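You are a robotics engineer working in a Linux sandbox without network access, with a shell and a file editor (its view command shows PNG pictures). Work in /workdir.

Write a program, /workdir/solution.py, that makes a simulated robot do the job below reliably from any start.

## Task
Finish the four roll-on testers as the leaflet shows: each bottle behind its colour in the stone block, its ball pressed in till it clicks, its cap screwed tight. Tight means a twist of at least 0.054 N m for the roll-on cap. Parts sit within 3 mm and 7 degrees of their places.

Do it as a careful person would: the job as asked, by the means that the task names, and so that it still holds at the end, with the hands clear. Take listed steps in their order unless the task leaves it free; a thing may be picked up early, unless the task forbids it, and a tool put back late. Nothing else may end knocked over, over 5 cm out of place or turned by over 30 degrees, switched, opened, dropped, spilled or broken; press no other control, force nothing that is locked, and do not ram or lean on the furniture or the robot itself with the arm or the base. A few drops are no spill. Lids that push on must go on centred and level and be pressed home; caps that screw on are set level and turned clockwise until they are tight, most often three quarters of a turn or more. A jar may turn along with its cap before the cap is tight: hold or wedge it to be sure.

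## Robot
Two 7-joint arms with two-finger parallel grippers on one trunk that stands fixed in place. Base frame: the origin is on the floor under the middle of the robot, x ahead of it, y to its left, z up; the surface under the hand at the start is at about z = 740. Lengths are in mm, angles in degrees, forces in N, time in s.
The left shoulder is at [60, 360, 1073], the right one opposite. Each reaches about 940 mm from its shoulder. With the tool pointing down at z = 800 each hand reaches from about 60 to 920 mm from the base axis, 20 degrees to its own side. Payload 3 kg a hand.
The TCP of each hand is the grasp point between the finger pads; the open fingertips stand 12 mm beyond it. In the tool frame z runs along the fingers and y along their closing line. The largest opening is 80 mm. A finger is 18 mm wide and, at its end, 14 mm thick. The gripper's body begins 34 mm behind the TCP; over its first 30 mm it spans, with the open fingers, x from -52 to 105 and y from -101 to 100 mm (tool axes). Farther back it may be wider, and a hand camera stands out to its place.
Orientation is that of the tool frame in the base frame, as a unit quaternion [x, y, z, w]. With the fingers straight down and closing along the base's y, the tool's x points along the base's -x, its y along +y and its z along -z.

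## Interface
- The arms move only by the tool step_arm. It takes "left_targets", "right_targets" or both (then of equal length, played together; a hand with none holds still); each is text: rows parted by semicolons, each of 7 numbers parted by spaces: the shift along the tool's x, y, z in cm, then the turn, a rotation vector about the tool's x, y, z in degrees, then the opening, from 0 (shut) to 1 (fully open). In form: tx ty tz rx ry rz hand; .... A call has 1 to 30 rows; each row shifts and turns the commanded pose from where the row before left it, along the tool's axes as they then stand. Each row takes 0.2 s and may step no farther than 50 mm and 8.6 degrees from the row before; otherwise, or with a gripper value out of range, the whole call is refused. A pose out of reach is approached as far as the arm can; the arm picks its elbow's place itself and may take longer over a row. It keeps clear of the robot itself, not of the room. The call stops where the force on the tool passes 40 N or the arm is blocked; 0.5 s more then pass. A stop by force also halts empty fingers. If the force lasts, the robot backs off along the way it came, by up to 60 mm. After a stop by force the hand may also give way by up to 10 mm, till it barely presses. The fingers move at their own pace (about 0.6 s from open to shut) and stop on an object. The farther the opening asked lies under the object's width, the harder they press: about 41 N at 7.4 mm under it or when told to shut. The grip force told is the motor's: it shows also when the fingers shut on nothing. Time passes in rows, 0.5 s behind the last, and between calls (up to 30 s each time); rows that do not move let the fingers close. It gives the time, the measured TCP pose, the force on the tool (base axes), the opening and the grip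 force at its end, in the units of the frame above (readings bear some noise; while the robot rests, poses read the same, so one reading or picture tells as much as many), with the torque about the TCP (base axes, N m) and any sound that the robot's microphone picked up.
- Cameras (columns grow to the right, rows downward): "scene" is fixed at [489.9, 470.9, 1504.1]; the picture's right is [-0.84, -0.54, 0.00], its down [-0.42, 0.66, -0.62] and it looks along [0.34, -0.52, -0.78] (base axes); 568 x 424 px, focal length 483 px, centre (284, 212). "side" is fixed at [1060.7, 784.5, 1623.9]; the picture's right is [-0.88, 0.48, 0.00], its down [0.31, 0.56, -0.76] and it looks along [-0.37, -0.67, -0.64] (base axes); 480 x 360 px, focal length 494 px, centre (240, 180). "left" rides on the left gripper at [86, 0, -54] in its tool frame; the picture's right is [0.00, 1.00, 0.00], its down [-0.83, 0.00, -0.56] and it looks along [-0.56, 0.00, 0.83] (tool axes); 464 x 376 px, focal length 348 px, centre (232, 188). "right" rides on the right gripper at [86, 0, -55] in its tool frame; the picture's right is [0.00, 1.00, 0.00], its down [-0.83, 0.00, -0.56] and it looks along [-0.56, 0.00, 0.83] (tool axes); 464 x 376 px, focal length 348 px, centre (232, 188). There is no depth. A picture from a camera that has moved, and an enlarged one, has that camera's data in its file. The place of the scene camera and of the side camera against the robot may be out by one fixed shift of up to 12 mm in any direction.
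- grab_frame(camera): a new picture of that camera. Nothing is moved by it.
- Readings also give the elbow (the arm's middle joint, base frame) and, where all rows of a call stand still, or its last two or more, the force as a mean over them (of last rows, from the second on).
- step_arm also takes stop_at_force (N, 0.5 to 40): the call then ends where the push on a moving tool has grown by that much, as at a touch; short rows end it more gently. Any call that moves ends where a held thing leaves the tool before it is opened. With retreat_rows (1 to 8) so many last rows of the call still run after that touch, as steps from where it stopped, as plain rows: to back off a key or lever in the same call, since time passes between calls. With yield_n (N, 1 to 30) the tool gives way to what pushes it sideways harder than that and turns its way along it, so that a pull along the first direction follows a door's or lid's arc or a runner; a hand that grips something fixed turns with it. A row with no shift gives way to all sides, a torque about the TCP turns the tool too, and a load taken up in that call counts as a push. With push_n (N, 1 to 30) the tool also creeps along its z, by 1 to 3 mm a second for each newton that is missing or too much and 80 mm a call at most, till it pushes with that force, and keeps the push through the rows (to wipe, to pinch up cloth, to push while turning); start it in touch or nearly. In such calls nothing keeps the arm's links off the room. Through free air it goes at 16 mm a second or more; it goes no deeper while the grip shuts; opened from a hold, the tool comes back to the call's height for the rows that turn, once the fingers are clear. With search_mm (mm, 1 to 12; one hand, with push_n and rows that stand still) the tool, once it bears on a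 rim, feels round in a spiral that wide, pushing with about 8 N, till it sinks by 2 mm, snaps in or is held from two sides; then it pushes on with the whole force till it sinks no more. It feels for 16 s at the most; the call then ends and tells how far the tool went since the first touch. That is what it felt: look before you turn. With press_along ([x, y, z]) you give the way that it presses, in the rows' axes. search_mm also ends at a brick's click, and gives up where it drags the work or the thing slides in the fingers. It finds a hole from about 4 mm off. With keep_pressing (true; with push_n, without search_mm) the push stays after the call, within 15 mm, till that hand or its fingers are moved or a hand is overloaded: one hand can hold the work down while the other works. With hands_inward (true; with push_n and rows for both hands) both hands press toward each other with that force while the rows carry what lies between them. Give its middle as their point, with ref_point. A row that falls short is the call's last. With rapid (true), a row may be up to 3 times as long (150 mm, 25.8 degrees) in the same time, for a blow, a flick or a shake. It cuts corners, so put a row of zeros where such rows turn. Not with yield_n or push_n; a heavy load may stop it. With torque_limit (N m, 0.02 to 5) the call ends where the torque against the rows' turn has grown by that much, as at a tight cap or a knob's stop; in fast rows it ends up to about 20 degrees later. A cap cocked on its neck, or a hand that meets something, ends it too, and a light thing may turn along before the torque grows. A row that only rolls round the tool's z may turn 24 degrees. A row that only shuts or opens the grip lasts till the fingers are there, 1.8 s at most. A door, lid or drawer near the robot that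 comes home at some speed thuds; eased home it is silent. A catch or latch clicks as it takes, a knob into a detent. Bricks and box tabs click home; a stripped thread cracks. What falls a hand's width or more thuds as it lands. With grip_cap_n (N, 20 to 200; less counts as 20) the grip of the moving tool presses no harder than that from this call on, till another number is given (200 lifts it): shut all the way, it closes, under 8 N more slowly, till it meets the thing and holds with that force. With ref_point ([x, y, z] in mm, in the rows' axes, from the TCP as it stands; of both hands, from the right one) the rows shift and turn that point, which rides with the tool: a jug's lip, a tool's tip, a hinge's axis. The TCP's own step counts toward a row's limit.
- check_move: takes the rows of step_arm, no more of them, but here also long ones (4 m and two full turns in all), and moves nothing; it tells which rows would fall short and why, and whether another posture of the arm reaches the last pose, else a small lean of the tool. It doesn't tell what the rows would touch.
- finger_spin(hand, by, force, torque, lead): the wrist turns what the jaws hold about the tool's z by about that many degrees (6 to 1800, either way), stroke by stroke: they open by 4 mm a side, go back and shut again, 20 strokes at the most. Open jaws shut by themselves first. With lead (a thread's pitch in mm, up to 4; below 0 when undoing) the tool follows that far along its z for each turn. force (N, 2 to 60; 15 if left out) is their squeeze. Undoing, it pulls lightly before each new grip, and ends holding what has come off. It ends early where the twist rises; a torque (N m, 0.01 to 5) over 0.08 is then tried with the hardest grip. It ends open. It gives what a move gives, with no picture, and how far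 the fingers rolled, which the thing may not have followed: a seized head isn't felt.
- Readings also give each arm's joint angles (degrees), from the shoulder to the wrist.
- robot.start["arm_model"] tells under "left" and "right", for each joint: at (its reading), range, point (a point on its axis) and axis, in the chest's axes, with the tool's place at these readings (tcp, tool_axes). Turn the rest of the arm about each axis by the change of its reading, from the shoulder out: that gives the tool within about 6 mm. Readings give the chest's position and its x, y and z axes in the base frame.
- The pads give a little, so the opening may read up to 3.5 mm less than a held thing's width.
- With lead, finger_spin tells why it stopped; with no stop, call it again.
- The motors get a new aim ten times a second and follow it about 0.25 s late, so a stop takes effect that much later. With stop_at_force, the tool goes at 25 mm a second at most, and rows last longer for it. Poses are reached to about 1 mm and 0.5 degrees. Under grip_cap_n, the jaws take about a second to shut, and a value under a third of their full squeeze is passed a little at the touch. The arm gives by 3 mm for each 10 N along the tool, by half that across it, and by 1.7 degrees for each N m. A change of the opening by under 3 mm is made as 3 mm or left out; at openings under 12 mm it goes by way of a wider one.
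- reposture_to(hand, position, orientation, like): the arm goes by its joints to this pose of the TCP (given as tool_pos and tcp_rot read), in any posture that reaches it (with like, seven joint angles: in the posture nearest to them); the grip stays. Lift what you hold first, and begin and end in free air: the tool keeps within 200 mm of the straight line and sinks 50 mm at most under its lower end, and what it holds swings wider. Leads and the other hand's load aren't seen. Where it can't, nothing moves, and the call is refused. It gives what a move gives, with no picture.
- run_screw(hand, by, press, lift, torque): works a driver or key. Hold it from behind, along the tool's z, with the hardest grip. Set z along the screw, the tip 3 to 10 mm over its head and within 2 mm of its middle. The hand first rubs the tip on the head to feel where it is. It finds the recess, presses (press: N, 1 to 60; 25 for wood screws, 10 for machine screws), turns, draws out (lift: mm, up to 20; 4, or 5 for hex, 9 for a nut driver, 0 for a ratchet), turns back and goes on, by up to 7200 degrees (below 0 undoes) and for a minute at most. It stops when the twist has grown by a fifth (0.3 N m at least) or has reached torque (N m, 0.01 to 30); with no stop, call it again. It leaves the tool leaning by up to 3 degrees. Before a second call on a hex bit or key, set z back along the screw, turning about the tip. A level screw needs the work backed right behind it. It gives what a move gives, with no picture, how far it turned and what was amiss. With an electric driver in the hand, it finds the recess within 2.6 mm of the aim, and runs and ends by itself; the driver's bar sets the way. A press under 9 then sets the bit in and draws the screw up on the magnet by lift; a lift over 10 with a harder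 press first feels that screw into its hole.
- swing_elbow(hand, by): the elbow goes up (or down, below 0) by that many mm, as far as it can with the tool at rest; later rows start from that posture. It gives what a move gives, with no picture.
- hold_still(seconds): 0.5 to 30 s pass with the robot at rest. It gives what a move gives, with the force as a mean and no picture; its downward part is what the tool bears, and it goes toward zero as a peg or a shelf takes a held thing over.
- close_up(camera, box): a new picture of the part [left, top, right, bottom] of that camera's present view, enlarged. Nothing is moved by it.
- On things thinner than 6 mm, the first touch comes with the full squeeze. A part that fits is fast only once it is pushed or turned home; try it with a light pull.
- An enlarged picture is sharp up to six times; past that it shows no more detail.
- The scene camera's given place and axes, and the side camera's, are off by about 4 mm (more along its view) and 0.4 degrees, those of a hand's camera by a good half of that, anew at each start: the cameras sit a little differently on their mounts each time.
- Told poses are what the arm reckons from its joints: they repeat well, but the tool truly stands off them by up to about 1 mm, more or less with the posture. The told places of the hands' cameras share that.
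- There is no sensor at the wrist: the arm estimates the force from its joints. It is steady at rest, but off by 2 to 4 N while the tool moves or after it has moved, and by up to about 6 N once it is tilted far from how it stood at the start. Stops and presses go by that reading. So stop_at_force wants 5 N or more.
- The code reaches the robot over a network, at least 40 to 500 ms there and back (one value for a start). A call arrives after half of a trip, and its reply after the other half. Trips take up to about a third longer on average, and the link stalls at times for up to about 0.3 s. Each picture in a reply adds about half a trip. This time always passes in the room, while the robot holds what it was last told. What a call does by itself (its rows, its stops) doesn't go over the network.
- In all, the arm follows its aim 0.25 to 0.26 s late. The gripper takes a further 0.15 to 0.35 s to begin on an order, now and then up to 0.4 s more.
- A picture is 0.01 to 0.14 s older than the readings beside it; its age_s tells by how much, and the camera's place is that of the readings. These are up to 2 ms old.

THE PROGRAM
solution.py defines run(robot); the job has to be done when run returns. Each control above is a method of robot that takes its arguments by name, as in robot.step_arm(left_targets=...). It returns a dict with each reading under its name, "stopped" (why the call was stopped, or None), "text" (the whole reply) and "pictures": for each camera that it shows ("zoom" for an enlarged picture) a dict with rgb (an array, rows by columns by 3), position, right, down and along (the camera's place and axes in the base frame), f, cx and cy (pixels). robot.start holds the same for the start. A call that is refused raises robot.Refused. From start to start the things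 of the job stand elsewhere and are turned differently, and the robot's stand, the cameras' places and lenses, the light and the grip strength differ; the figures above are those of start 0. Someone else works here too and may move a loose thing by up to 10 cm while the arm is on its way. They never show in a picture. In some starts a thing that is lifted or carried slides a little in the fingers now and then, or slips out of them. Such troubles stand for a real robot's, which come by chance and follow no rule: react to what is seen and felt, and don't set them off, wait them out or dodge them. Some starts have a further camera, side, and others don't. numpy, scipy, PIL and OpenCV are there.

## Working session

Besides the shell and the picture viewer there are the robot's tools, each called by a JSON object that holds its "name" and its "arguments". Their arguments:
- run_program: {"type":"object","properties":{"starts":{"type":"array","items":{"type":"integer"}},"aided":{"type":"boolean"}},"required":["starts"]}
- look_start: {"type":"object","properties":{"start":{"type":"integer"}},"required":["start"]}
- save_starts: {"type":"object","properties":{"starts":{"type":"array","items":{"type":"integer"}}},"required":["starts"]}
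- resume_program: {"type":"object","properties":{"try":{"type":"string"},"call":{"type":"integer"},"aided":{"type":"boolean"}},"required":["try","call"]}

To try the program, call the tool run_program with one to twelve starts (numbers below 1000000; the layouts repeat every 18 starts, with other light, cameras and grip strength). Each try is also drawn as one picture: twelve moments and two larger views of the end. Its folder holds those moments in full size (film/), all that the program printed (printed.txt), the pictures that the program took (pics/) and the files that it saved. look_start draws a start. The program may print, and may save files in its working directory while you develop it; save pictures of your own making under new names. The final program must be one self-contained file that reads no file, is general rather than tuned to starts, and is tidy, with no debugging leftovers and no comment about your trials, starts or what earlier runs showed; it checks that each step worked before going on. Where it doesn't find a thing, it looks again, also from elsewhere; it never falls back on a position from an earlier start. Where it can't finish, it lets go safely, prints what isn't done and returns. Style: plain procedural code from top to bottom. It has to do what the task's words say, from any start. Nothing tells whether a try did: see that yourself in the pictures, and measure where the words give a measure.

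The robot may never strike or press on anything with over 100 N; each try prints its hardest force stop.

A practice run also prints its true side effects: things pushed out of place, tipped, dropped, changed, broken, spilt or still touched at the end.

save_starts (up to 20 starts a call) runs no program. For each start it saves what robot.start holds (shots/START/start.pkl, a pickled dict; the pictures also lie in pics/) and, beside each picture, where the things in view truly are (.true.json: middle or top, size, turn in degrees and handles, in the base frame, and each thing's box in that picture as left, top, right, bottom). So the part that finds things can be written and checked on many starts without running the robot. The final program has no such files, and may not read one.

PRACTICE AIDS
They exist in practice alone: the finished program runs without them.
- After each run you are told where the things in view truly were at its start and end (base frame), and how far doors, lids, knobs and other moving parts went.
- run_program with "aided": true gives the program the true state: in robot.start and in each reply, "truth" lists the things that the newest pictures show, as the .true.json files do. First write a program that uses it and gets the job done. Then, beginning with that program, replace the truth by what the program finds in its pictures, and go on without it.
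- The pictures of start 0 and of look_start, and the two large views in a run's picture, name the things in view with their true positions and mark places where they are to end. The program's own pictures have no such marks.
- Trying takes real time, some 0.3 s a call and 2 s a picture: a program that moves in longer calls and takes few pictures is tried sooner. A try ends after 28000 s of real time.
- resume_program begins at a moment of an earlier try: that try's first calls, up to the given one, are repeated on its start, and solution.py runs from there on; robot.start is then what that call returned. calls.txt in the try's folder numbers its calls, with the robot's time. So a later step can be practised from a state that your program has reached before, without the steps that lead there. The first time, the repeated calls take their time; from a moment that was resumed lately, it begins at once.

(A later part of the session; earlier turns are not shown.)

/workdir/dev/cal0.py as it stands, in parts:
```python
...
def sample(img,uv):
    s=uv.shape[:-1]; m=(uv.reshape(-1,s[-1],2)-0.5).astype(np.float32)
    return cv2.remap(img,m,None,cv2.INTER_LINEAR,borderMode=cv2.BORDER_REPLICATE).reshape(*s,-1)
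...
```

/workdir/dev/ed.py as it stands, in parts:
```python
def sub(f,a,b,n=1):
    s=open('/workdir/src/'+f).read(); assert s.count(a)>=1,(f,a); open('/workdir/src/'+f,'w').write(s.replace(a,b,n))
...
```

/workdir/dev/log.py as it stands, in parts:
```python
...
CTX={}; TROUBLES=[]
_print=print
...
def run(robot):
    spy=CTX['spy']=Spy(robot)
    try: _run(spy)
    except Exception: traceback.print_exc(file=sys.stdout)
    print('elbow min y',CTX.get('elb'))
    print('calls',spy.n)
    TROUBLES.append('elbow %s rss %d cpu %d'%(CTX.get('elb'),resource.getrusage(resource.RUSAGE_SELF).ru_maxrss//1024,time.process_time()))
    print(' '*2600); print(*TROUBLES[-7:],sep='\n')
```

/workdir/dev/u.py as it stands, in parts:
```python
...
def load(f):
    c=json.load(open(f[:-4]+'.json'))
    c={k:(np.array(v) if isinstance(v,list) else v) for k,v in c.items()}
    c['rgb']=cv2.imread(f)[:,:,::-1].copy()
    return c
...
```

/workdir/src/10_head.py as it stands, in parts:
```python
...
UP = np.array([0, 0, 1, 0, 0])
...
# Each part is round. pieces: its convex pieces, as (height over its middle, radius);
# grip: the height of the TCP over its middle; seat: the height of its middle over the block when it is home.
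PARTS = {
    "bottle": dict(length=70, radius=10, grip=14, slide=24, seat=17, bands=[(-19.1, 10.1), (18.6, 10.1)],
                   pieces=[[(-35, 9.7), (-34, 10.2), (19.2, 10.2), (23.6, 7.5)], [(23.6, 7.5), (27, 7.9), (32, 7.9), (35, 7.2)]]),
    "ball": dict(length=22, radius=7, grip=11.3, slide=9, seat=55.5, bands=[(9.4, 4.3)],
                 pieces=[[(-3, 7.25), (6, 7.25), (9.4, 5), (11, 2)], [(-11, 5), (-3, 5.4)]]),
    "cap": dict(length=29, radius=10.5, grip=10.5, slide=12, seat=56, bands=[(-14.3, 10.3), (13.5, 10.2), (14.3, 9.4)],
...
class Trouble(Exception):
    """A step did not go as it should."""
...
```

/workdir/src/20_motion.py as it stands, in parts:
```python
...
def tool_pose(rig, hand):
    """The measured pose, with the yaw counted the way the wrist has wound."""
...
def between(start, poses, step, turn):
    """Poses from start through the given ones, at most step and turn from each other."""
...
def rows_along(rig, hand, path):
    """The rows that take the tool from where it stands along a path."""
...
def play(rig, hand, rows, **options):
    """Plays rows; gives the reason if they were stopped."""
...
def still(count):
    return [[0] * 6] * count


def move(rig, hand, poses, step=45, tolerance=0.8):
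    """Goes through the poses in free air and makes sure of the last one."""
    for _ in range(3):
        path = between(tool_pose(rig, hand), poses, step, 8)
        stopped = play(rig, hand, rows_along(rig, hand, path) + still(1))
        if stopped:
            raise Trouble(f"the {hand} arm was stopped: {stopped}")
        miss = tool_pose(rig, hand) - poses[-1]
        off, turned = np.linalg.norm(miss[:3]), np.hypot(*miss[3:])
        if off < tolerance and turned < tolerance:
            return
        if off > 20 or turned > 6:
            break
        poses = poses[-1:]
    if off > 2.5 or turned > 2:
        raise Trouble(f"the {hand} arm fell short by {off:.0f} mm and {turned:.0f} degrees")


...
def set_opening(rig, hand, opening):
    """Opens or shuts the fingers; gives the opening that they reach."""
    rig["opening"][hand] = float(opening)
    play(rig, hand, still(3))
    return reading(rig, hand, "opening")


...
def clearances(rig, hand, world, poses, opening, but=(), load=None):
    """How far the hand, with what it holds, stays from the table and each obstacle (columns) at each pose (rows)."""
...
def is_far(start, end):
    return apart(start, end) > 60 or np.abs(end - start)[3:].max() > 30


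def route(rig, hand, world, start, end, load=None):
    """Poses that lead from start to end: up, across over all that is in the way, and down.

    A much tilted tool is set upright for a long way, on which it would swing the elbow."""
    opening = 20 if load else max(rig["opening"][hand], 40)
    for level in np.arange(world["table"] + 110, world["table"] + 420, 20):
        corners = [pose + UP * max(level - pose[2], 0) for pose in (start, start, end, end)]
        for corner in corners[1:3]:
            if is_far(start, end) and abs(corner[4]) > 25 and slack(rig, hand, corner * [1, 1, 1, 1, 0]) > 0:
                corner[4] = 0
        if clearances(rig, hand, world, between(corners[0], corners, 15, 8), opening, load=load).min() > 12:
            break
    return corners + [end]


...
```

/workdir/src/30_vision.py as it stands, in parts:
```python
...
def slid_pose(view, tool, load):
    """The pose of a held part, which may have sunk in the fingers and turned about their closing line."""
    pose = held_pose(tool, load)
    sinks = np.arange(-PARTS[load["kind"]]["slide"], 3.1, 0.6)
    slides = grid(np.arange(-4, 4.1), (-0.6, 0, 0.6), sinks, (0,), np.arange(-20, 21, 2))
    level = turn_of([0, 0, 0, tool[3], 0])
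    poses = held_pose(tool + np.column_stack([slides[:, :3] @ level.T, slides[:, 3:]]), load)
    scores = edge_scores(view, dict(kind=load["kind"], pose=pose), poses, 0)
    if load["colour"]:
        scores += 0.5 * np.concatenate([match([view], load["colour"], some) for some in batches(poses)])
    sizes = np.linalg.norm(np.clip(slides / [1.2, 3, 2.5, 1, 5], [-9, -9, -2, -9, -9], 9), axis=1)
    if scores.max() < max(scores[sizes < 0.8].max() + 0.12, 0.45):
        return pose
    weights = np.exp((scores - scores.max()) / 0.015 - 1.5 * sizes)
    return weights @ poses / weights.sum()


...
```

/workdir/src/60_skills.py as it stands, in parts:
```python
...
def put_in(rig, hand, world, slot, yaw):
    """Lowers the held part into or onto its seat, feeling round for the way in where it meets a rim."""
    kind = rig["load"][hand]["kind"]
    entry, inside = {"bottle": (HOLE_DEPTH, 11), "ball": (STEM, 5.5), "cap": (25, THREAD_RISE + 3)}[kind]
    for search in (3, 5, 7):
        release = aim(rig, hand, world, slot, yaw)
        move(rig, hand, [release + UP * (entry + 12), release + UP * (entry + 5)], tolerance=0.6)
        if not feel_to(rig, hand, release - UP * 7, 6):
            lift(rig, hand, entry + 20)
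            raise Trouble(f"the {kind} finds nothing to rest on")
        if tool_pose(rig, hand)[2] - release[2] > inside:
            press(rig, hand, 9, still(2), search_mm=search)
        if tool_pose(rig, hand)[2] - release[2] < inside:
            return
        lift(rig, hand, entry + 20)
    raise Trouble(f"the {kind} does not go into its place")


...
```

```bash
cd /workdir/dev && python3 - <<'EOF'
from ed import *
sub('30_vision.py','''    sizes = np.linalg.norm(np.clip(slides / [1.2, 3, 2.5, 1, 5], [-9, -9, -2, -9, -9], 9), axis=1)
''','''    slides[:, 2] = np.maximum(slides[:, 2], -5)
    sizes = np.linalg.norm(slides / [1.2, 3, 2.5, 1, 5], axis=1)
''')
sub('10_head.py','''# grip: the height of the TCP over its middle; seat: the height of its middle over the block when it is home.''',
'''# grip: the height of the TCP over its middle; slide: how far it can sink in the fingers and still be held;
# seat: the height of its middle over the block when it is home; bands: lines round it, as (height, radius).''')
sub('20_motion.py','''def move(rig, hand, poses, step=45, tolerance=0.8):
    """Goes through the poses in free air and makes sure of the last one."""
    for _ in range(3):
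        path = between(tool_pose(rig, hand), poses, step, 8)
        stopped = play(rig, hand, rows_along(rig, hand, path) + still(1))''','''def move(rig, hand, poses, tolerance=0.8, **options):
    """Goes through the poses in free air and makes sure of the last one."""
    for _ in range(3):
        path = between(tool_pose(rig, hand), poses, 45, 8)
        stopped = play(rig, hand, rows_along(rig, hand, path) + still(1), **options)''')
sub('20_motion.py','''    opening = 20 if load else max(rig["opening"][hand], 40)
''','''    opening = 20 if load else max(rig["opening"][hand], 40)
    sag = 0.7 * PARTS[load["kind"]]["slide"] if load else 0
''')
sub('20_motion.py','''        if clearances(rig, hand, world, between(corners[0], corners, 15, 8), opening, load=load).min() > 12:''',
'''        way = between(corners[0], corners, 15, 8) - UP * sag
        if clearances(rig, hand, world, way, opening, load=load).min() > 12:''')
sub('60_skills.py','''release + UP * (entry + 5)], tolerance=0.6)''','''release + UP * (entry + 5)], tolerance=0.6, stop_at_force=12)''')
EOF
grep -n "step=" ../src/*.py; cat > inj.py <<'EOF'
import random
_travel=travel
INJ=dict(plan=None,n={})
def travel(rig,hand,world,pose,tolerance=0.8):
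    ld=rig['load'][hand]
    if INJ['plan'] is None:
        rnd=INJ['rnd']=random.Random(int(abs(rig['robot'].start['left_tool_pos'][0]*1000+rig['robot'].start['right_tool_pos'][1]*77)))
        INJ['plan']={k:rnd.sample(range(1,5),n) for k,n in DROPS.items()}
    names=[x.name for x in traceback.extract_stack()]
    if ld is not None and 'aim' in names and is_far(tool_pose(rig,hand),pose):
        k=ld['kind']; INJ['n'][k]=INJ['n'].get(k,0)+1
        if INJ['n'][k] in INJ['plan'][k]:
            way=route(rig,hand,world,tool_pose(rig,hand),pose,ld); f=INJ['rnd'].uniform(0,0.9)
            mid=way[1]*(1-f)+way[2]*f
            move(rig,hand,way[:2]+[mid],tolerance=5)
            TROUBLES.append('#%d INJECT drop %s at %s'%(CTX['spy'].n,k,mid)); _print(TROUBLES[-1])
            rig['opening'][hand]=2*PARTS[k]['radius']+4; play(rig,hand,[[0.8,0,0,0,0,0]]*5)
            set_opening(rig,hand,0)
            raise Trouble('injected')
    return _travel(rig,hand,world,pose,tolerance)
DROPS=dict(bottle=2,ball=1,cap=1)
EOF
sed -i 's/print(\*TROUBLES\[-7:\]/print(*TROUBLES[-16:]/' log.py
cd .. && python3 dev/build.py dev/tw.py dev/log.py dev/inj.py && python3 -c "import ast;ast.parse(open('solution.py').read())"
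```

```text
(no output)
```

{"name": "run_program", "arguments": {"starts": [3,8,9,12,1,6], "aided": true}}

```text
start 3: the program ran to its end; ended at 1190 s after 738 calls; force stops 0; side effects: none; picture: runs/038_start3/film.png
truly, at the start (base frame, mm): stone tester block middle [572.0, 5.0, 754.0], turned 4.0 degrees; lavender roll-on bottle middle [638.0, 323.0, 775.0], turned -96.0 degrees; mint roll-on bottle middle [650.0, 110.0, 775.0], turned -90.0 degrees; calendula roll-on bottle middle [520.0, 137.0, 775.0], turned -43.0 degrees; rose roll-on bottle middle [658.0, 240.0, 775.0], turned 67.0 degrees; roller ball middle [683.0, -74.0, 765.0], turned -92.0 degrees; roll-on cap middle [619.0, -103.0, 754.0], turned -68.0 degrees; roller ball middle [682.0, -119.0, 765.0], turned -92.0 degrees; roll-on cap middle [577.0, -96.0, 754.0], turned -96.0 degrees; roller ball middle [681.0, -164.0, 765.0], turned -92.0 degrees; roll-on cap middle [495.0, -130.0, 754.0], turned -100.0 degrees; roller ball middle [679.0, -209.0, 765.0], turned -92.0 degrees; roll-on cap middle [540.0, -208.0, 750.0], turned -110.0 degrees; roller ball holder middle [681.0, -141.0, 751.0], turned -92.0 degrees; roll-on tester leaflet middle [853.0, 77.0, 873.0], turned -96.0 degrees
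truly, at the end (base frame, mm): stone tester block middle [572.0, 5.0, 754.0], turned 4.0 degrees; lavender roll-on bottle middle [502.0, 11.0, 785.0], turned 145.0 degrees; mint roll-on bottle middle [548.0, 14.0, 785.0], turned 141.0 degrees; calendula roll-on bottle middle [594.0, 17.0, 785.0], turned -111.0 degrees; rose roll-on bottle middle [641.0, 21.0, 785.0], turned 67.0 degrees; roll-on cap middle [548.0, 14.0, 824.0], turned 58.0 degrees; roll-on cap middle [502.0, 11.0, 824.0], turned 30.0 degrees; roller ball middle [548.0, 14.0, 823.0], turned 109.0 degrees; roll-on cap middle [594.0, 17.0, 824.0], turned 98.0 degrees; roller ball middle [594.0, 17.0, 823.0], turned 153.0 degrees; roll-on cap middle [540.0, -208.0, 750.0], turned -110.0 degrees; sage spray bottle middle [530.0, 561.0, 786.0], turned -90.0 degrees; nettle dropper bottle middle [596.0, 561.0, 791.0], turned -112.0 degrees; cayenne pill bottle middle [530.0, 627.0, 775.0], turned -101.0 degrees; ginger pill bottle middle [662.0, 561.0, 775.0], turned -79.0 degrees; hawthorn spray bottle middle [596.0, 627.0, 786.0], turned -68.0 degrees
                                                                                                                                                                                                                                                                                                                                                                                                                                                                                                                                                                                                                                                                                                                                                                                                                                                                                                                                                                                                                                                                                                                                                                                                                                                                                                                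                                                                                                                                                                                                                                                                                                                                                                                                                                                                                                                  
#133 INJECT drop bottle at [550.7  85.7 869.8 -38.6   0.1]
#135 orange tester, bottle: injected
#170 INJECT drop bottle at [ 557.2   70.6  869.8 -132.9   -0.2]
#172 orange tester, bottle: injected
#263 INJECT drop ball at [615.  -51.  860.6  37.3  -0.2]
#265 green tester, ball: injected
#322 pink tester, ball: no hand has room to take the ball
#345 pink tester, ball: no hand has room to take the ball
#371 pink tester, ball: no hand has room to take the ball
#397 pink tester, ball: no hand has room to take the ball
#423 pink tester, ball: no hand has room to take the ball
#520 INJECT drop cap at [609.4 -85.2 872.5 137.2   8. ]
#522 green tester, cap: injected
#738 Not done: pink ball, pink cap
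elbow (-423.1, 25) rss 184 cpu 114

start 8: the program ran to its end; ended at 1053 s after 788 calls; force stops 0; side effects: none; picture: runs/038_start8/film.png
truly, at the start (base frame, mm): stone tester block middle [642.0, 87.0, 754.0], turned -142.0 degrees; lavender roll-on bottle middle [621.0, 245.0, 775.0], turned -167.0 degrees; mint roll-on bottle middle [688.0, 224.0, 775.0], turned 177.0 degrees; calendula roll-on bottle middle [578.0, 227.0, 775.0], turned -66.0 degrees; rose roll-on bottle middle [746.0, 213.0, 775.0], turned -63.0 degrees; roller ball middle [734.0, -144.0, 765.0], turned -90.0 degrees; roll-on cap middle [577.0, -64.0, 754.0], turned -126.0 degrees; roller ball middle [734.0, -189.0, 765.0], turned -90.0 degrees; roll-on cap middle [573.0, -159.0, 754.0], turned -87.0 degrees; roller ball middle [733.0, -234.0, 765.0], turned -90.0 degrees; roll-on cap middle [517.0, -46.0, 750.0], turned -21.0 degrees; roller ball middle [733.0, -279.0, 765.0], turned -90.0 degrees; roll-on cap middle [615.0, -165.0, 754.0], turned -82.0 degrees; roller ball holder middle [733.0, -212.0, 751.0], turned -90.0 degrees; sage spray bottle middle [580.0, 561.0, 786.0], turned -90.0 degrees; nettle dropper bottle middle [646.0, 561.0, 791.0], turned -112.0 degrees
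truly, at the end (base frame, mm): stone tester block middle [642.0, 87.0, 754.0], turned -142.0 degrees; lavender roll-on bottle middle [687.0, 132.0, 803.0], turned -177.0 degrees; mint roll-on bottle middle [665.0, 94.0, 785.0], turned -30.0 degrees; calendula roll-on bottle middle [629.0, 65.0, 785.0], turned -153.0 degrees; rose roll-on bottle middle [593.0, 36.0, 785.0], turned -47.0 degrees; roller ball middle [665.0, 94.0, 823.0], turned 31.0 degrees; roll-on cap middle [637.0, 21.0, 750.0], turned -138.0 degrees; roller ball middle [611.0, 42.0, 775.0], turned 45.0 degrees; roll-on cap middle [629.0, 65.0, 824.0], turned 154.0 degrees; roller ball middle [629.0, 65.0, 823.0], turned 151.0 degrees; roll-on cap middle [517.0, -46.0, 750.0], turned -21.0 degrees; roller ball middle [593.0, 36.0, 823.0], turned -89.0 degrees; roll-on cap middle [665.0, 94.0, 824.0], turned 100.0 degrees; sage spray bottle middle [580.0, 561.0, 786.0], turned -90.0 degrees; nettle dropper bottle middle [646.0, 561.0, 791.0], turned -112.0 degrees; cayenne pill bottle middle [580.0, 627.0, 775.0], turned -101.0 degrees
                                                                                                                                                                                                                                                                                                                                                                                                                                                                                                                                                                                                                                                                                                                                                                                                                                                                                                                                                                                                                                                                                                                                                                                                                                                                                                                            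                                                                                                                                                                                                                                                                                                                                                                               
#119 purple tester, bottle: injected
#156 purple tester, bottle: the bottle stands -27.0 mm off its height
#184 purple tester, bottle: the bottle is not where it was seen
#215 purple tester, bottle: the bottle is not where it was seen
#324 INJECT drop ball at [ 728.  -175.9  850.7   45.8    0.2]
#326 orange tester, ball: injected
#384 orange tester, ball: the ball is not in its place
#458 INJECT drop cap at [628.   34.2 889.6 -22.7   8. ]
#460 green tester, cap: injected
#687 pink tester, cap: no hand has room to take the cap
#710 pink tester, cap: no hand has room to take the cap
#736 pink tester, cap: no hand has room to take the cap
#762 pink tester, cap: no hand has room to take the cap
#788 pink tester, cap: no hand has room to take the cap
#788 Not done: purple bottle, purple ball, purple cap, pink cap
elbow (-424.0, 227) rss 184 cpu 109

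start 9: the program ran to its end; ended at 1042 s after 695 calls; force stops 0; side effects: none; picture: runs/038_start9/film.png
truly, at the start (base frame, mm): stone tester block middle [652.0, 71.0, 754.0], turned -77.0 degrees; lavender roll-on bottle middle [640.0, 234.0, 775.0], turned -124.0 degrees; mint roll-on bottle middle [725.0, 216.0, 775.0], turned -133.0 degrees; calendula roll-on bottle middle [520.0, 117.0, 775.0], turned -80.0 degrees; rose roll-on bottle middle [754.0, 298.0, 775.0], turned 130.0 degrees; roller ball middle [709.0, -97.0, 765.0], turned -103.0 degrees; roll-on cap middle [512.0, -50.0, 754.0], turned -126.0 degrees; roller ball middle [699.0, -140.0, 765.0], turned -103.0 degrees; roll-on cap middle [565.0, -59.0, 754.0], turned -71.0 degrees; roller ball middle [689.0, -184.0, 765.0], turned -103.0 degrees; roll-on cap middle [471.0, -126.0, 754.0], turned -93.0 degrees; roller ball middle [678.0, -228.0, 765.0], turned -103.0 degrees; roll-on cap middle [486.0, -206.0, 754.0], turned -110.0 degrees; roller ball holder middle [694.0, -162.0, 751.0], turned -103.0 degrees; roll-on tester leaflet middle [875.0, -75.0, 873.0], turned -95.0 degrees
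truly, at the end (base frame, mm): stone tester block middle [652.0, 72.0, 754.0], turned -77.0 degrees; lavender roll-on bottle middle [646.0, 142.0, 785.0], turned 108.0 degrees; mint roll-on bottle middle [666.0, 189.0, 750.0], turned 111.0 degrees; calendula roll-on bottle middle [667.0, 52.0, 785.0], turned 121.0 degrees; rose roll-on bottle middle [677.0, 6.0, 785.0], turned 128.0 degrees; roller ball middle [646.0, 142.0, 823.0], turned 128.0 degrees; roll-on cap middle [667.0, 52.0, 824.0], turned 108.0 degrees; roller ball middle [667.0, 52.0, 823.0], turned 173.0 degrees; roll-on cap middle [646.0, 142.0, 824.0], turned 160.0 degrees; roller ball middle [677.0, 6.0, 827.0], turned -8.0 degrees; roll-on cap middle [471.0, -126.0, 754.0], turned -93.0 degrees; roller ball middle [678.0, -228.0, 765.0], turned -103.0 degrees; roll-on cap middle [486.0, -206.0, 754.0], turned -110.0 degrees; sage spray bottle middle [530.0, 561.0, 786.0], turned -90.0 degrees
                                                                                                                                                                                                                                                                                                                                                                                                                                                                                                                                                                                                                                                                                                                                                                                                                                                                                                                                                                                                                                                                                                                                                                                                                                                                                                                                                                                                                                                                           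                                                                                                                                                                                                                                   
#144 green tester, bottle: no hand has room to take the bottle
#175 green tester, bottle: no hand has room to take the bottle
#200 green tester, bottle: no hand has room to take the bottle
#236 INJECT drop bottle at [562.1  99.5 870.3 -30.1  -0.2]
#238 orange tester, bottle: injected
#355 INJECT drop ball at [682.7 -77.2 862.2  61.9   0.2]
#357 pink tester, ball: injected
#407 pink tester, ball: the ball stands 3.7 mm off its height
#441 pink tester, ball: the ball stands 3.8 mm off its height
#475 pink tester, ball: the ball stands 3.6 mm off its height
#510 pink tester, ball: the ball stands 3.9 mm off its height
#543 INJECT drop cap at [622.4  93.7 878.3 -30.    8.1]
#545 purple tester, cap: injected
#597 stuck cap [-1.4, 0.2, 2.4]
#695 Not done: green bottle, green ball, pink ball, green cap, pink cap
elbow (-431.0, 379) rss 184 cpu 112

start 12: the program ran to its end; ended at 1323 s after 828 calls; force stops 0; side effects: none; picture: runs/038_start12/film.png
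truly, at the start (base frame, mm): stone tester block middle [695.0, 102.0, 754.0], turned -4.0 degrees; lavender roll-on bottle middle [616.0, 245.0, 775.0], turned -108.0 degrees; mint roll-on bottle middle [725.0, 223.0, 775.0], turned -119.0 degrees; calendula roll-on bottle middle [621.0, 202.0, 775.0], turned -46.0 degrees; rose roll-on bottle middle [742.0, 305.0, 775.0], turned -70.0 degrees; roller ball middle [784.0, -143.0, 765.0], turned -121.0 degrees; roll-on cap middle [691.0, -31.0, 750.0], turned -9.0 degrees; roller ball middle [761.0, -181.0, 765.0], turned -121.0 degrees; roll-on cap middle [539.0, -62.0, 754.0], turned -65.0 degrees; roller ball middle [738.0, -220.0, 765.0], turned -121.0 degrees; roll-on cap middle [601.0, -84.0, 754.0], turned -126.0 degrees; roller ball middle [715.0, -259.0, 765.0], turned -121.0 degrees; roll-on cap middle [438.0, -79.0, 754.0], turned -112.0 degrees; roller ball holder middle [749.0, -201.0, 751.0], turned -121.0 degrees; roll-on tester leaflet middle [921.0, 118.0, 873.0], turned -91.0 degrees
truly, at the end (base frame, mm): stone tester block middle [695.0, 102.0, 754.0], turned -4.0 degrees; lavender roll-on bottle middle [626.0, 118.0, 785.0], turned 149.0 degrees; mint roll-on bottle middle [672.0, 115.0, 785.0], turned 68.0 degrees; calendula roll-on bottle middle [718.0, 111.0, 785.0], turned -46.0 degrees; rose roll-on bottle middle [764.0, 107.0, 785.0], turned -70.0 degrees; roll-on cap middle [505.0, -98.0, 750.0], turned -59.0 degrees; roll-on cap middle [582.0, 85.0, 750.0], turned 175.0 degrees; roller ball middle [720.0, -10.0, 747.0], turned -126.0 degrees; roll-on cap middle [626.0, 118.0, 824.0], turned 146.0 degrees; roller ball middle [764.0, 107.0, 823.0], turned -106.0 degrees; roll-on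 cap middle [672.0, 115.0, 824.0], turned 145.0 degrees
                                                                                                                                                                                                                                                                                                                                                                                                                                                                                                                                                                                                                                                                                                                                                                                                                                                                                                                                                                                                                                                                                                                                                                                                                                                                                                                                                                                                                                                                                                                                                                                                                                                                                   
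#295 orange tester, ball: the ball is not in its place
#323 orange tester, ball: the ball is not in its place
#357 orange tester, ball: the ball is not in its place
#391 orange tester, ball: the ball is not in its place
#425 orange tester, ball: the ball is not in its place
#458 INJECT drop ball at [746.1 -14.6 865.1  24.6  24. ]
#460 pink tester, ball: injected
#512 INJECT drop cap at [607.6  91.9 882.1  -4.5   8. ]
#514 purple tester, cap: injected
#726 pink tester, cap: the right arm was stopped: stopped in row 6 (right hand): the arm was blocked (forearm on so
#750 pink tester, cap: no hand has room to take the cap
#776 pink tester, cap: no hand has room to take the cap
#802 pink tester, cap: no hand has room to take the cap
#828 pink tester, cap: no hand has room to take the cap
#828 Not done: orange ball, orange cap, pink cap
elbow (-475.0, 726) rss 184 cpu 106

start 1: the program ran to its end; ended at 1236 s after 804 calls; force stops 0; side effects: none; picture: runs/038_start1/film.png
truly, at the start (base frame, mm): stone tester block middle [611.0, 34.0, 754.0], turned 65.0 degrees; lavender roll-on bottle middle [487.0, 150.0, 775.0], turned -132.0 degrees; mint roll-on bottle middle [681.0, 226.0, 775.0], turned -98.0 degrees; calendula roll-on bottle middle [539.0, 206.0, 775.0], turned 115.0 degrees; rose roll-on bottle middle [630.0, 212.0, 775.0], turned -50.0 degrees; roller ball middle [680.0, -151.0, 765.0], turned -86.0 degrees; roll-on cap middle [545.0, -102.0, 754.0], turned -96.0 degrees; roller ball middle [683.0, -196.0, 765.0], turned -86.0 degrees; roll-on cap middle [651.0, -98.0, 754.0], turned -78.0 degrees; roller ball middle [685.0, -241.0, 765.0], turned -86.0 degrees; roll-on cap middle [504.0, -39.0, 750.0], turned -6.0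 degrees; roller ball middle [688.0, -286.0, 765.0], turned -86.0 degrees; roll-on cap middle [598.0, -153.0, 750.0], turned -62.0 degrees; roll-on tester leaflet middle [827.0, 85.0, 873.0], turned -90.0 degrees; roller ball holder middle [684.0, -219.0, 751.0], turned -86.0 degrees
truly, at the end (base frame, mm): stone tester block middle [611.0, 34.0, 754.0], turned 65.0 degrees; lavender roll-on bottle middle [481.0, 174.0, 750.0], turned -172.0 degrees; mint roll-on bottle middle [714.0, 182.0, 750.0], turned -5.0 degrees; calendula roll-on bottle middle [612.0, 59.0, 785.0], turned 102.0 degrees; rose roll-on bottle middle [631.0, 101.0, 785.0], turned 178.0 degrees; roller ball middle [612.0, 59.0, 827.0], turned -149.0 degrees; roll-on cap middle [631.0, 101.0, 824.0], turned 132.0 degrees; roller ball middle [631.0, 101.0, 823.0], turned 111.0 degrees; roll-on cap middle [636.0, 58.0, 782.0], turned -110.0 degrees; roller ball middle [686.0, -241.0, 765.0], turned -87.0 degrees; roll-on cap middle [504.0, -39.0, 750.0], turned -6.0 degrees; roller ball middle [688.0, -286.0, 765.0], turned -87.0 degrees; roll-on cap middle [598.0, -153.0, 750.0], turned -62.0 degrees; roller ball holder middle [684.0, -219.0, 751.0], turned -87.0 degrees
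                                                                                                                                                                                                                                                                                                                                                                                                                                                                                                                                                                                                                                                                                                                                                                                                                                                                                                                                                                                                                                                                                                                                                                                                                                                                                                                                                                                                                                                                                                                                                                                                                                         
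#306 green tester, bottle: no hand has room to take the bottle
#332 green tester, bottle: no hand has room to take the bottle
#368 INJECT drop bottle at [587.4 108.7 870.3 -29.9  -0.1]
#370 orange tester, bottle: injected
#442 INJECT drop ball at [654.6 -72.9 858.1  54.7   0.1]
#444 orange tester, ball: injected
#492 orange tester, ball: the ball stands 4.6 mm off its height
#530 orange tester, ball: the ball stands 4.3 mm off its height
#566 orange tester, ball: the ball stands 4.1 mm off its height
#604 orange tester, ball: the ball stands 3.8 mm off its height
#664 INJECT drop cap at [637.2  45.5 882.3 -76.3   8. ]
#666 pink tester, cap: injected
#688 pink tester, cap: no hand has room to take the cap
#714 pink tester, cap: no hand has room to take the cap
#804 Not done: purple bottle, green bottle, purple ball, green ball, orange ball, purple cap, green cap, orange cap
elbow (-434.1, 557) rss 184 cpu 151

start 6: the program ran to its end; ended at 1112 s after 722 calls; force stops 0; side effects: none; picture: runs/038_start6/film.png
truly, at the start (base frame, mm): stone tester block middle [588.0, 26.0, 754.0], turned -68.0 degrees; lavender roll-on bottle middle [468.0, 246.0, 775.0], turned -152.0 degrees; mint roll-on bottle middle [678.0, 199.0, 775.0], turned -123.0 degrees; calendula roll-on bottle middle [589.0, 158.0, 775.0], turned -95.0 degrees; rose roll-on bottle middle [559.0, 237.0, 775.0], turned -38.0 degrees; roller ball middle [697.0, -76.0, 765.0], turned -84.0 degrees; roll-on cap middle [513.0, -119.0, 754.0], turned -90.0 degrees; roller ball middle [701.0, -120.0, 765.0], turned -84.0 degrees; roll-on cap middle [511.0, -187.0, 750.0], turned 3.0 degrees; roller ball middle [706.0, -165.0, 765.0], turned -84.0 degrees; roll-on cap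 middle [443.0, -97.0, 750.0], turned -106.0 degrees; roller ball middle [711.0, -210.0, 765.0], turned -84.0 degrees; roll-on cap middle [560.0, -221.0, 754.0], turned -115.0 degrees; roller ball holder middle [704.0, -143.0, 751.0], turned -84.0 degrees; roll-on tester leaflet middle [862.0, 79.0, 873.0], turned -94.0 degrees; sage spray bottle middle [530.0, 561.0, 786.0], turned -90.0 degrees
truly, at the end (base frame, mm): stone tester block middle [587.0, 26.0, 754.0], turned -69.0 degrees; lavender roll-on bottle middle [546.0, 151.0, 750.0], turned -158.0 degrees; mint roll-on bottle middle [751.0, 27.0, 750.0], turned 176.0 degrees; calendula roll-on bottle middle [604.0, 8.0, 785.0], turned 144.0 degrees; rose roll-on bottle middle [622.0, -34.0, 785.0], turned -175.0 degrees; roll-on cap middle [604.0, 8.0, 824.0], turned -179.0 degrees; roller ball middle [647.0, -308.0, 747.0], turned 120.0 degrees; roll-on cap middle [511.0, -187.0, 750.0], turned 3.0 degrees; roll-on cap middle [443.0, -97.0, 750.0], turned -106.0 degrees; roller ball middle [711.0, -210.0, 765.0], turned -84.0 degrees; roll-on cap middle [622.0, -34.0, 824.0], turned 37.0 degrees; sage spray bottle middle [530.0, 561.0, 786.0], turned -90.0 degrees; nettle dropper bottle middle [596.0, 561.0, 791.0], turned -112.0 degrees; ginger pill bottle middle [662.0, 561.0, 775.0], turned -79.0 degrees
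                                                                                                                                                                                                                                                                                                                                                                                                                                                                                                                                                                                                                                                                                                                                                                                                                                                                                                                                                                                                                                                                                                                                                                                                                                                                                                                                                                                                                                                                                                                                                                                                                                                             
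#138 purple tester, bottle: no hand has room to take the bottle
#164 purple tester, bottle: no hand has room to take the bottle
#190 purple tester, bottle: no hand has room to take the bottle
#228 INJECT drop bottle at [606.6  79.9 870.2 -30.   -0. ]
#230 green tester, bottle: injected
#281 green tester, bottle: the bottle is not where it was seen
#307 green tester, bottle: no hand has room to take the bottle
#329 green tester, bottle: no hand has room to take the bottle
#355 green tester, bottle: no hand has room to take the bottle
#450 INJECT drop ball at [651.8 -67.5 863.2 -27.8  -0.1]
#452 pink tester, ball: injected
#498 orange tester, cap: the cap is not where it was seen
#591 INJECT drop cap at [610.1 -75.2 880.7  92.7   8. ]
#593 pink tester, cap: injected
#722 Not done: purple bottle, green bottle, purple ball, green ball, purple cap, green cap
elbow (-424.9, 140) rss 184 cpu 121
```

```bash
cd /workdir && grep -n "left the tool\|not in the fingers\|thud" runs/0[0-3]*/printed.txt | grep -v "^runs/038" | cut -c1-220
```

```text
runs/004_start3/printed.txt:5: ->[520. 137. 880.] t 7.6 p [519.6, 136.8, 879.4] q [-0.002, 1.0, 0.0, 0.002] F [0.0, 0.6, -0.6] T [-0.1, -0.05, -0.01] open 0.0 26.7 J [19.6, 12.0, 6.1, 135.5, -2.4, 32.5, 27.9] stop stoppe
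runs/017_start9/printed.txt:88:  #207 283s aim>travel>move l  [614.6, 131.7, 866.1] F [-0.6, 0.0, 0.3] g 0.0 stopped in row 7 (left hand): the held thing left the tool; the commanded pose is now the measured one thud
runs/017_start9/printed.txt:89:green tester, ball: the left arm was stopped: stopped in row 7 (left hand): the held thing left the tool; the commanded pose is now the measured one
runs/020_start0/printed.txt:330:  #857 1299s aim>travel>move r  [498.7, 25.6, 855.2] F [-0.1, -0.1, 1.4] g 0.0 stopped in row 4 (right hand): the held thing left the tool; the commanded pose is now the measured one 
runs/020_start0/printed.txt:331:pink tester, cap: the right arm was stopped: stopped in row 4 (right hand): the held thing left the tool; the commanded pose is now the measured one
runs/020_start0/printed.txt:378:#857 pink tester, cap: the right arm was stopped: stopped in row 4 (right hand): the held thing left the tool; the 
runs/020_start1/printed.txt:211:  #641 1171s pick_up>close_on>feel_to r {'stop_at_force': 8} [486.8, -190.9, 756.9] F [-2.0, -2.4, 1.2] g 34.7  thud
runs/020_start3/printed.txt:133:  #382 637s pick_up>travel>move r  [495.1, -128.9, 802.6] F [0.7, 0.9, -0.3] g 35.4  thud
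runs/020_start6/printed.txt:176:  #526 928s views_from>travel>move r  [600.0, -150.5, 1080.2] F [-2.4, 0.1, -0.7] g 79.8  thud
runs/035_start15/printed.txt:39:  #121 209s aim>travel>move l  [535.2, 70.4, 891.6] F [0.9, -0.2, 0.5] g 0.0 stopped in row 4 (left hand): the held thing left the tool; the commanded pose is now the measured one 
runs/035_start15/printed.txt:40:orange tester, bottle: the left arm was stopped: stopped in row 4 (left hand): the held thing left the tool; the commanded pose is now the measured one
runs/035_start15/printed.txt:150:  #357 698s set_down>travel>move l  [480.4, 279.2, 830.1] F [0.4, 0.0, 0.3] g 0.0 stopped in row 8 (left hand): the held thing left the tool; the commanded pose is now the measured one th
runs/035_start15/printed.txt:151:orange tester, ball: the left arm was stopped: stopped in row 8 (left hand): the held thing left the tool; the commanded pose is now the measured one
runs/037_start16/printed.txt:89:  #247 336s travel>straighten>move l  [671.3, 236.2, 919.8] F [-0.4, 0.5, -0.8] g 0.0 stopped in row 4 (left hand): the held thing left the tool; the commanded pose is now the measured one
runs/037_start16/printed.txt:90:pink tester, bottle: the left arm was stopped: stopped in row 4 (left hand): the held thing left the tool; the commanded pose is now the measured one
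runs/037_start16/printed.txt:273:#247 pink tester, bottle: the left arm was stopped: stopped in row 4 (left hand): the held thing left the tool; the
```

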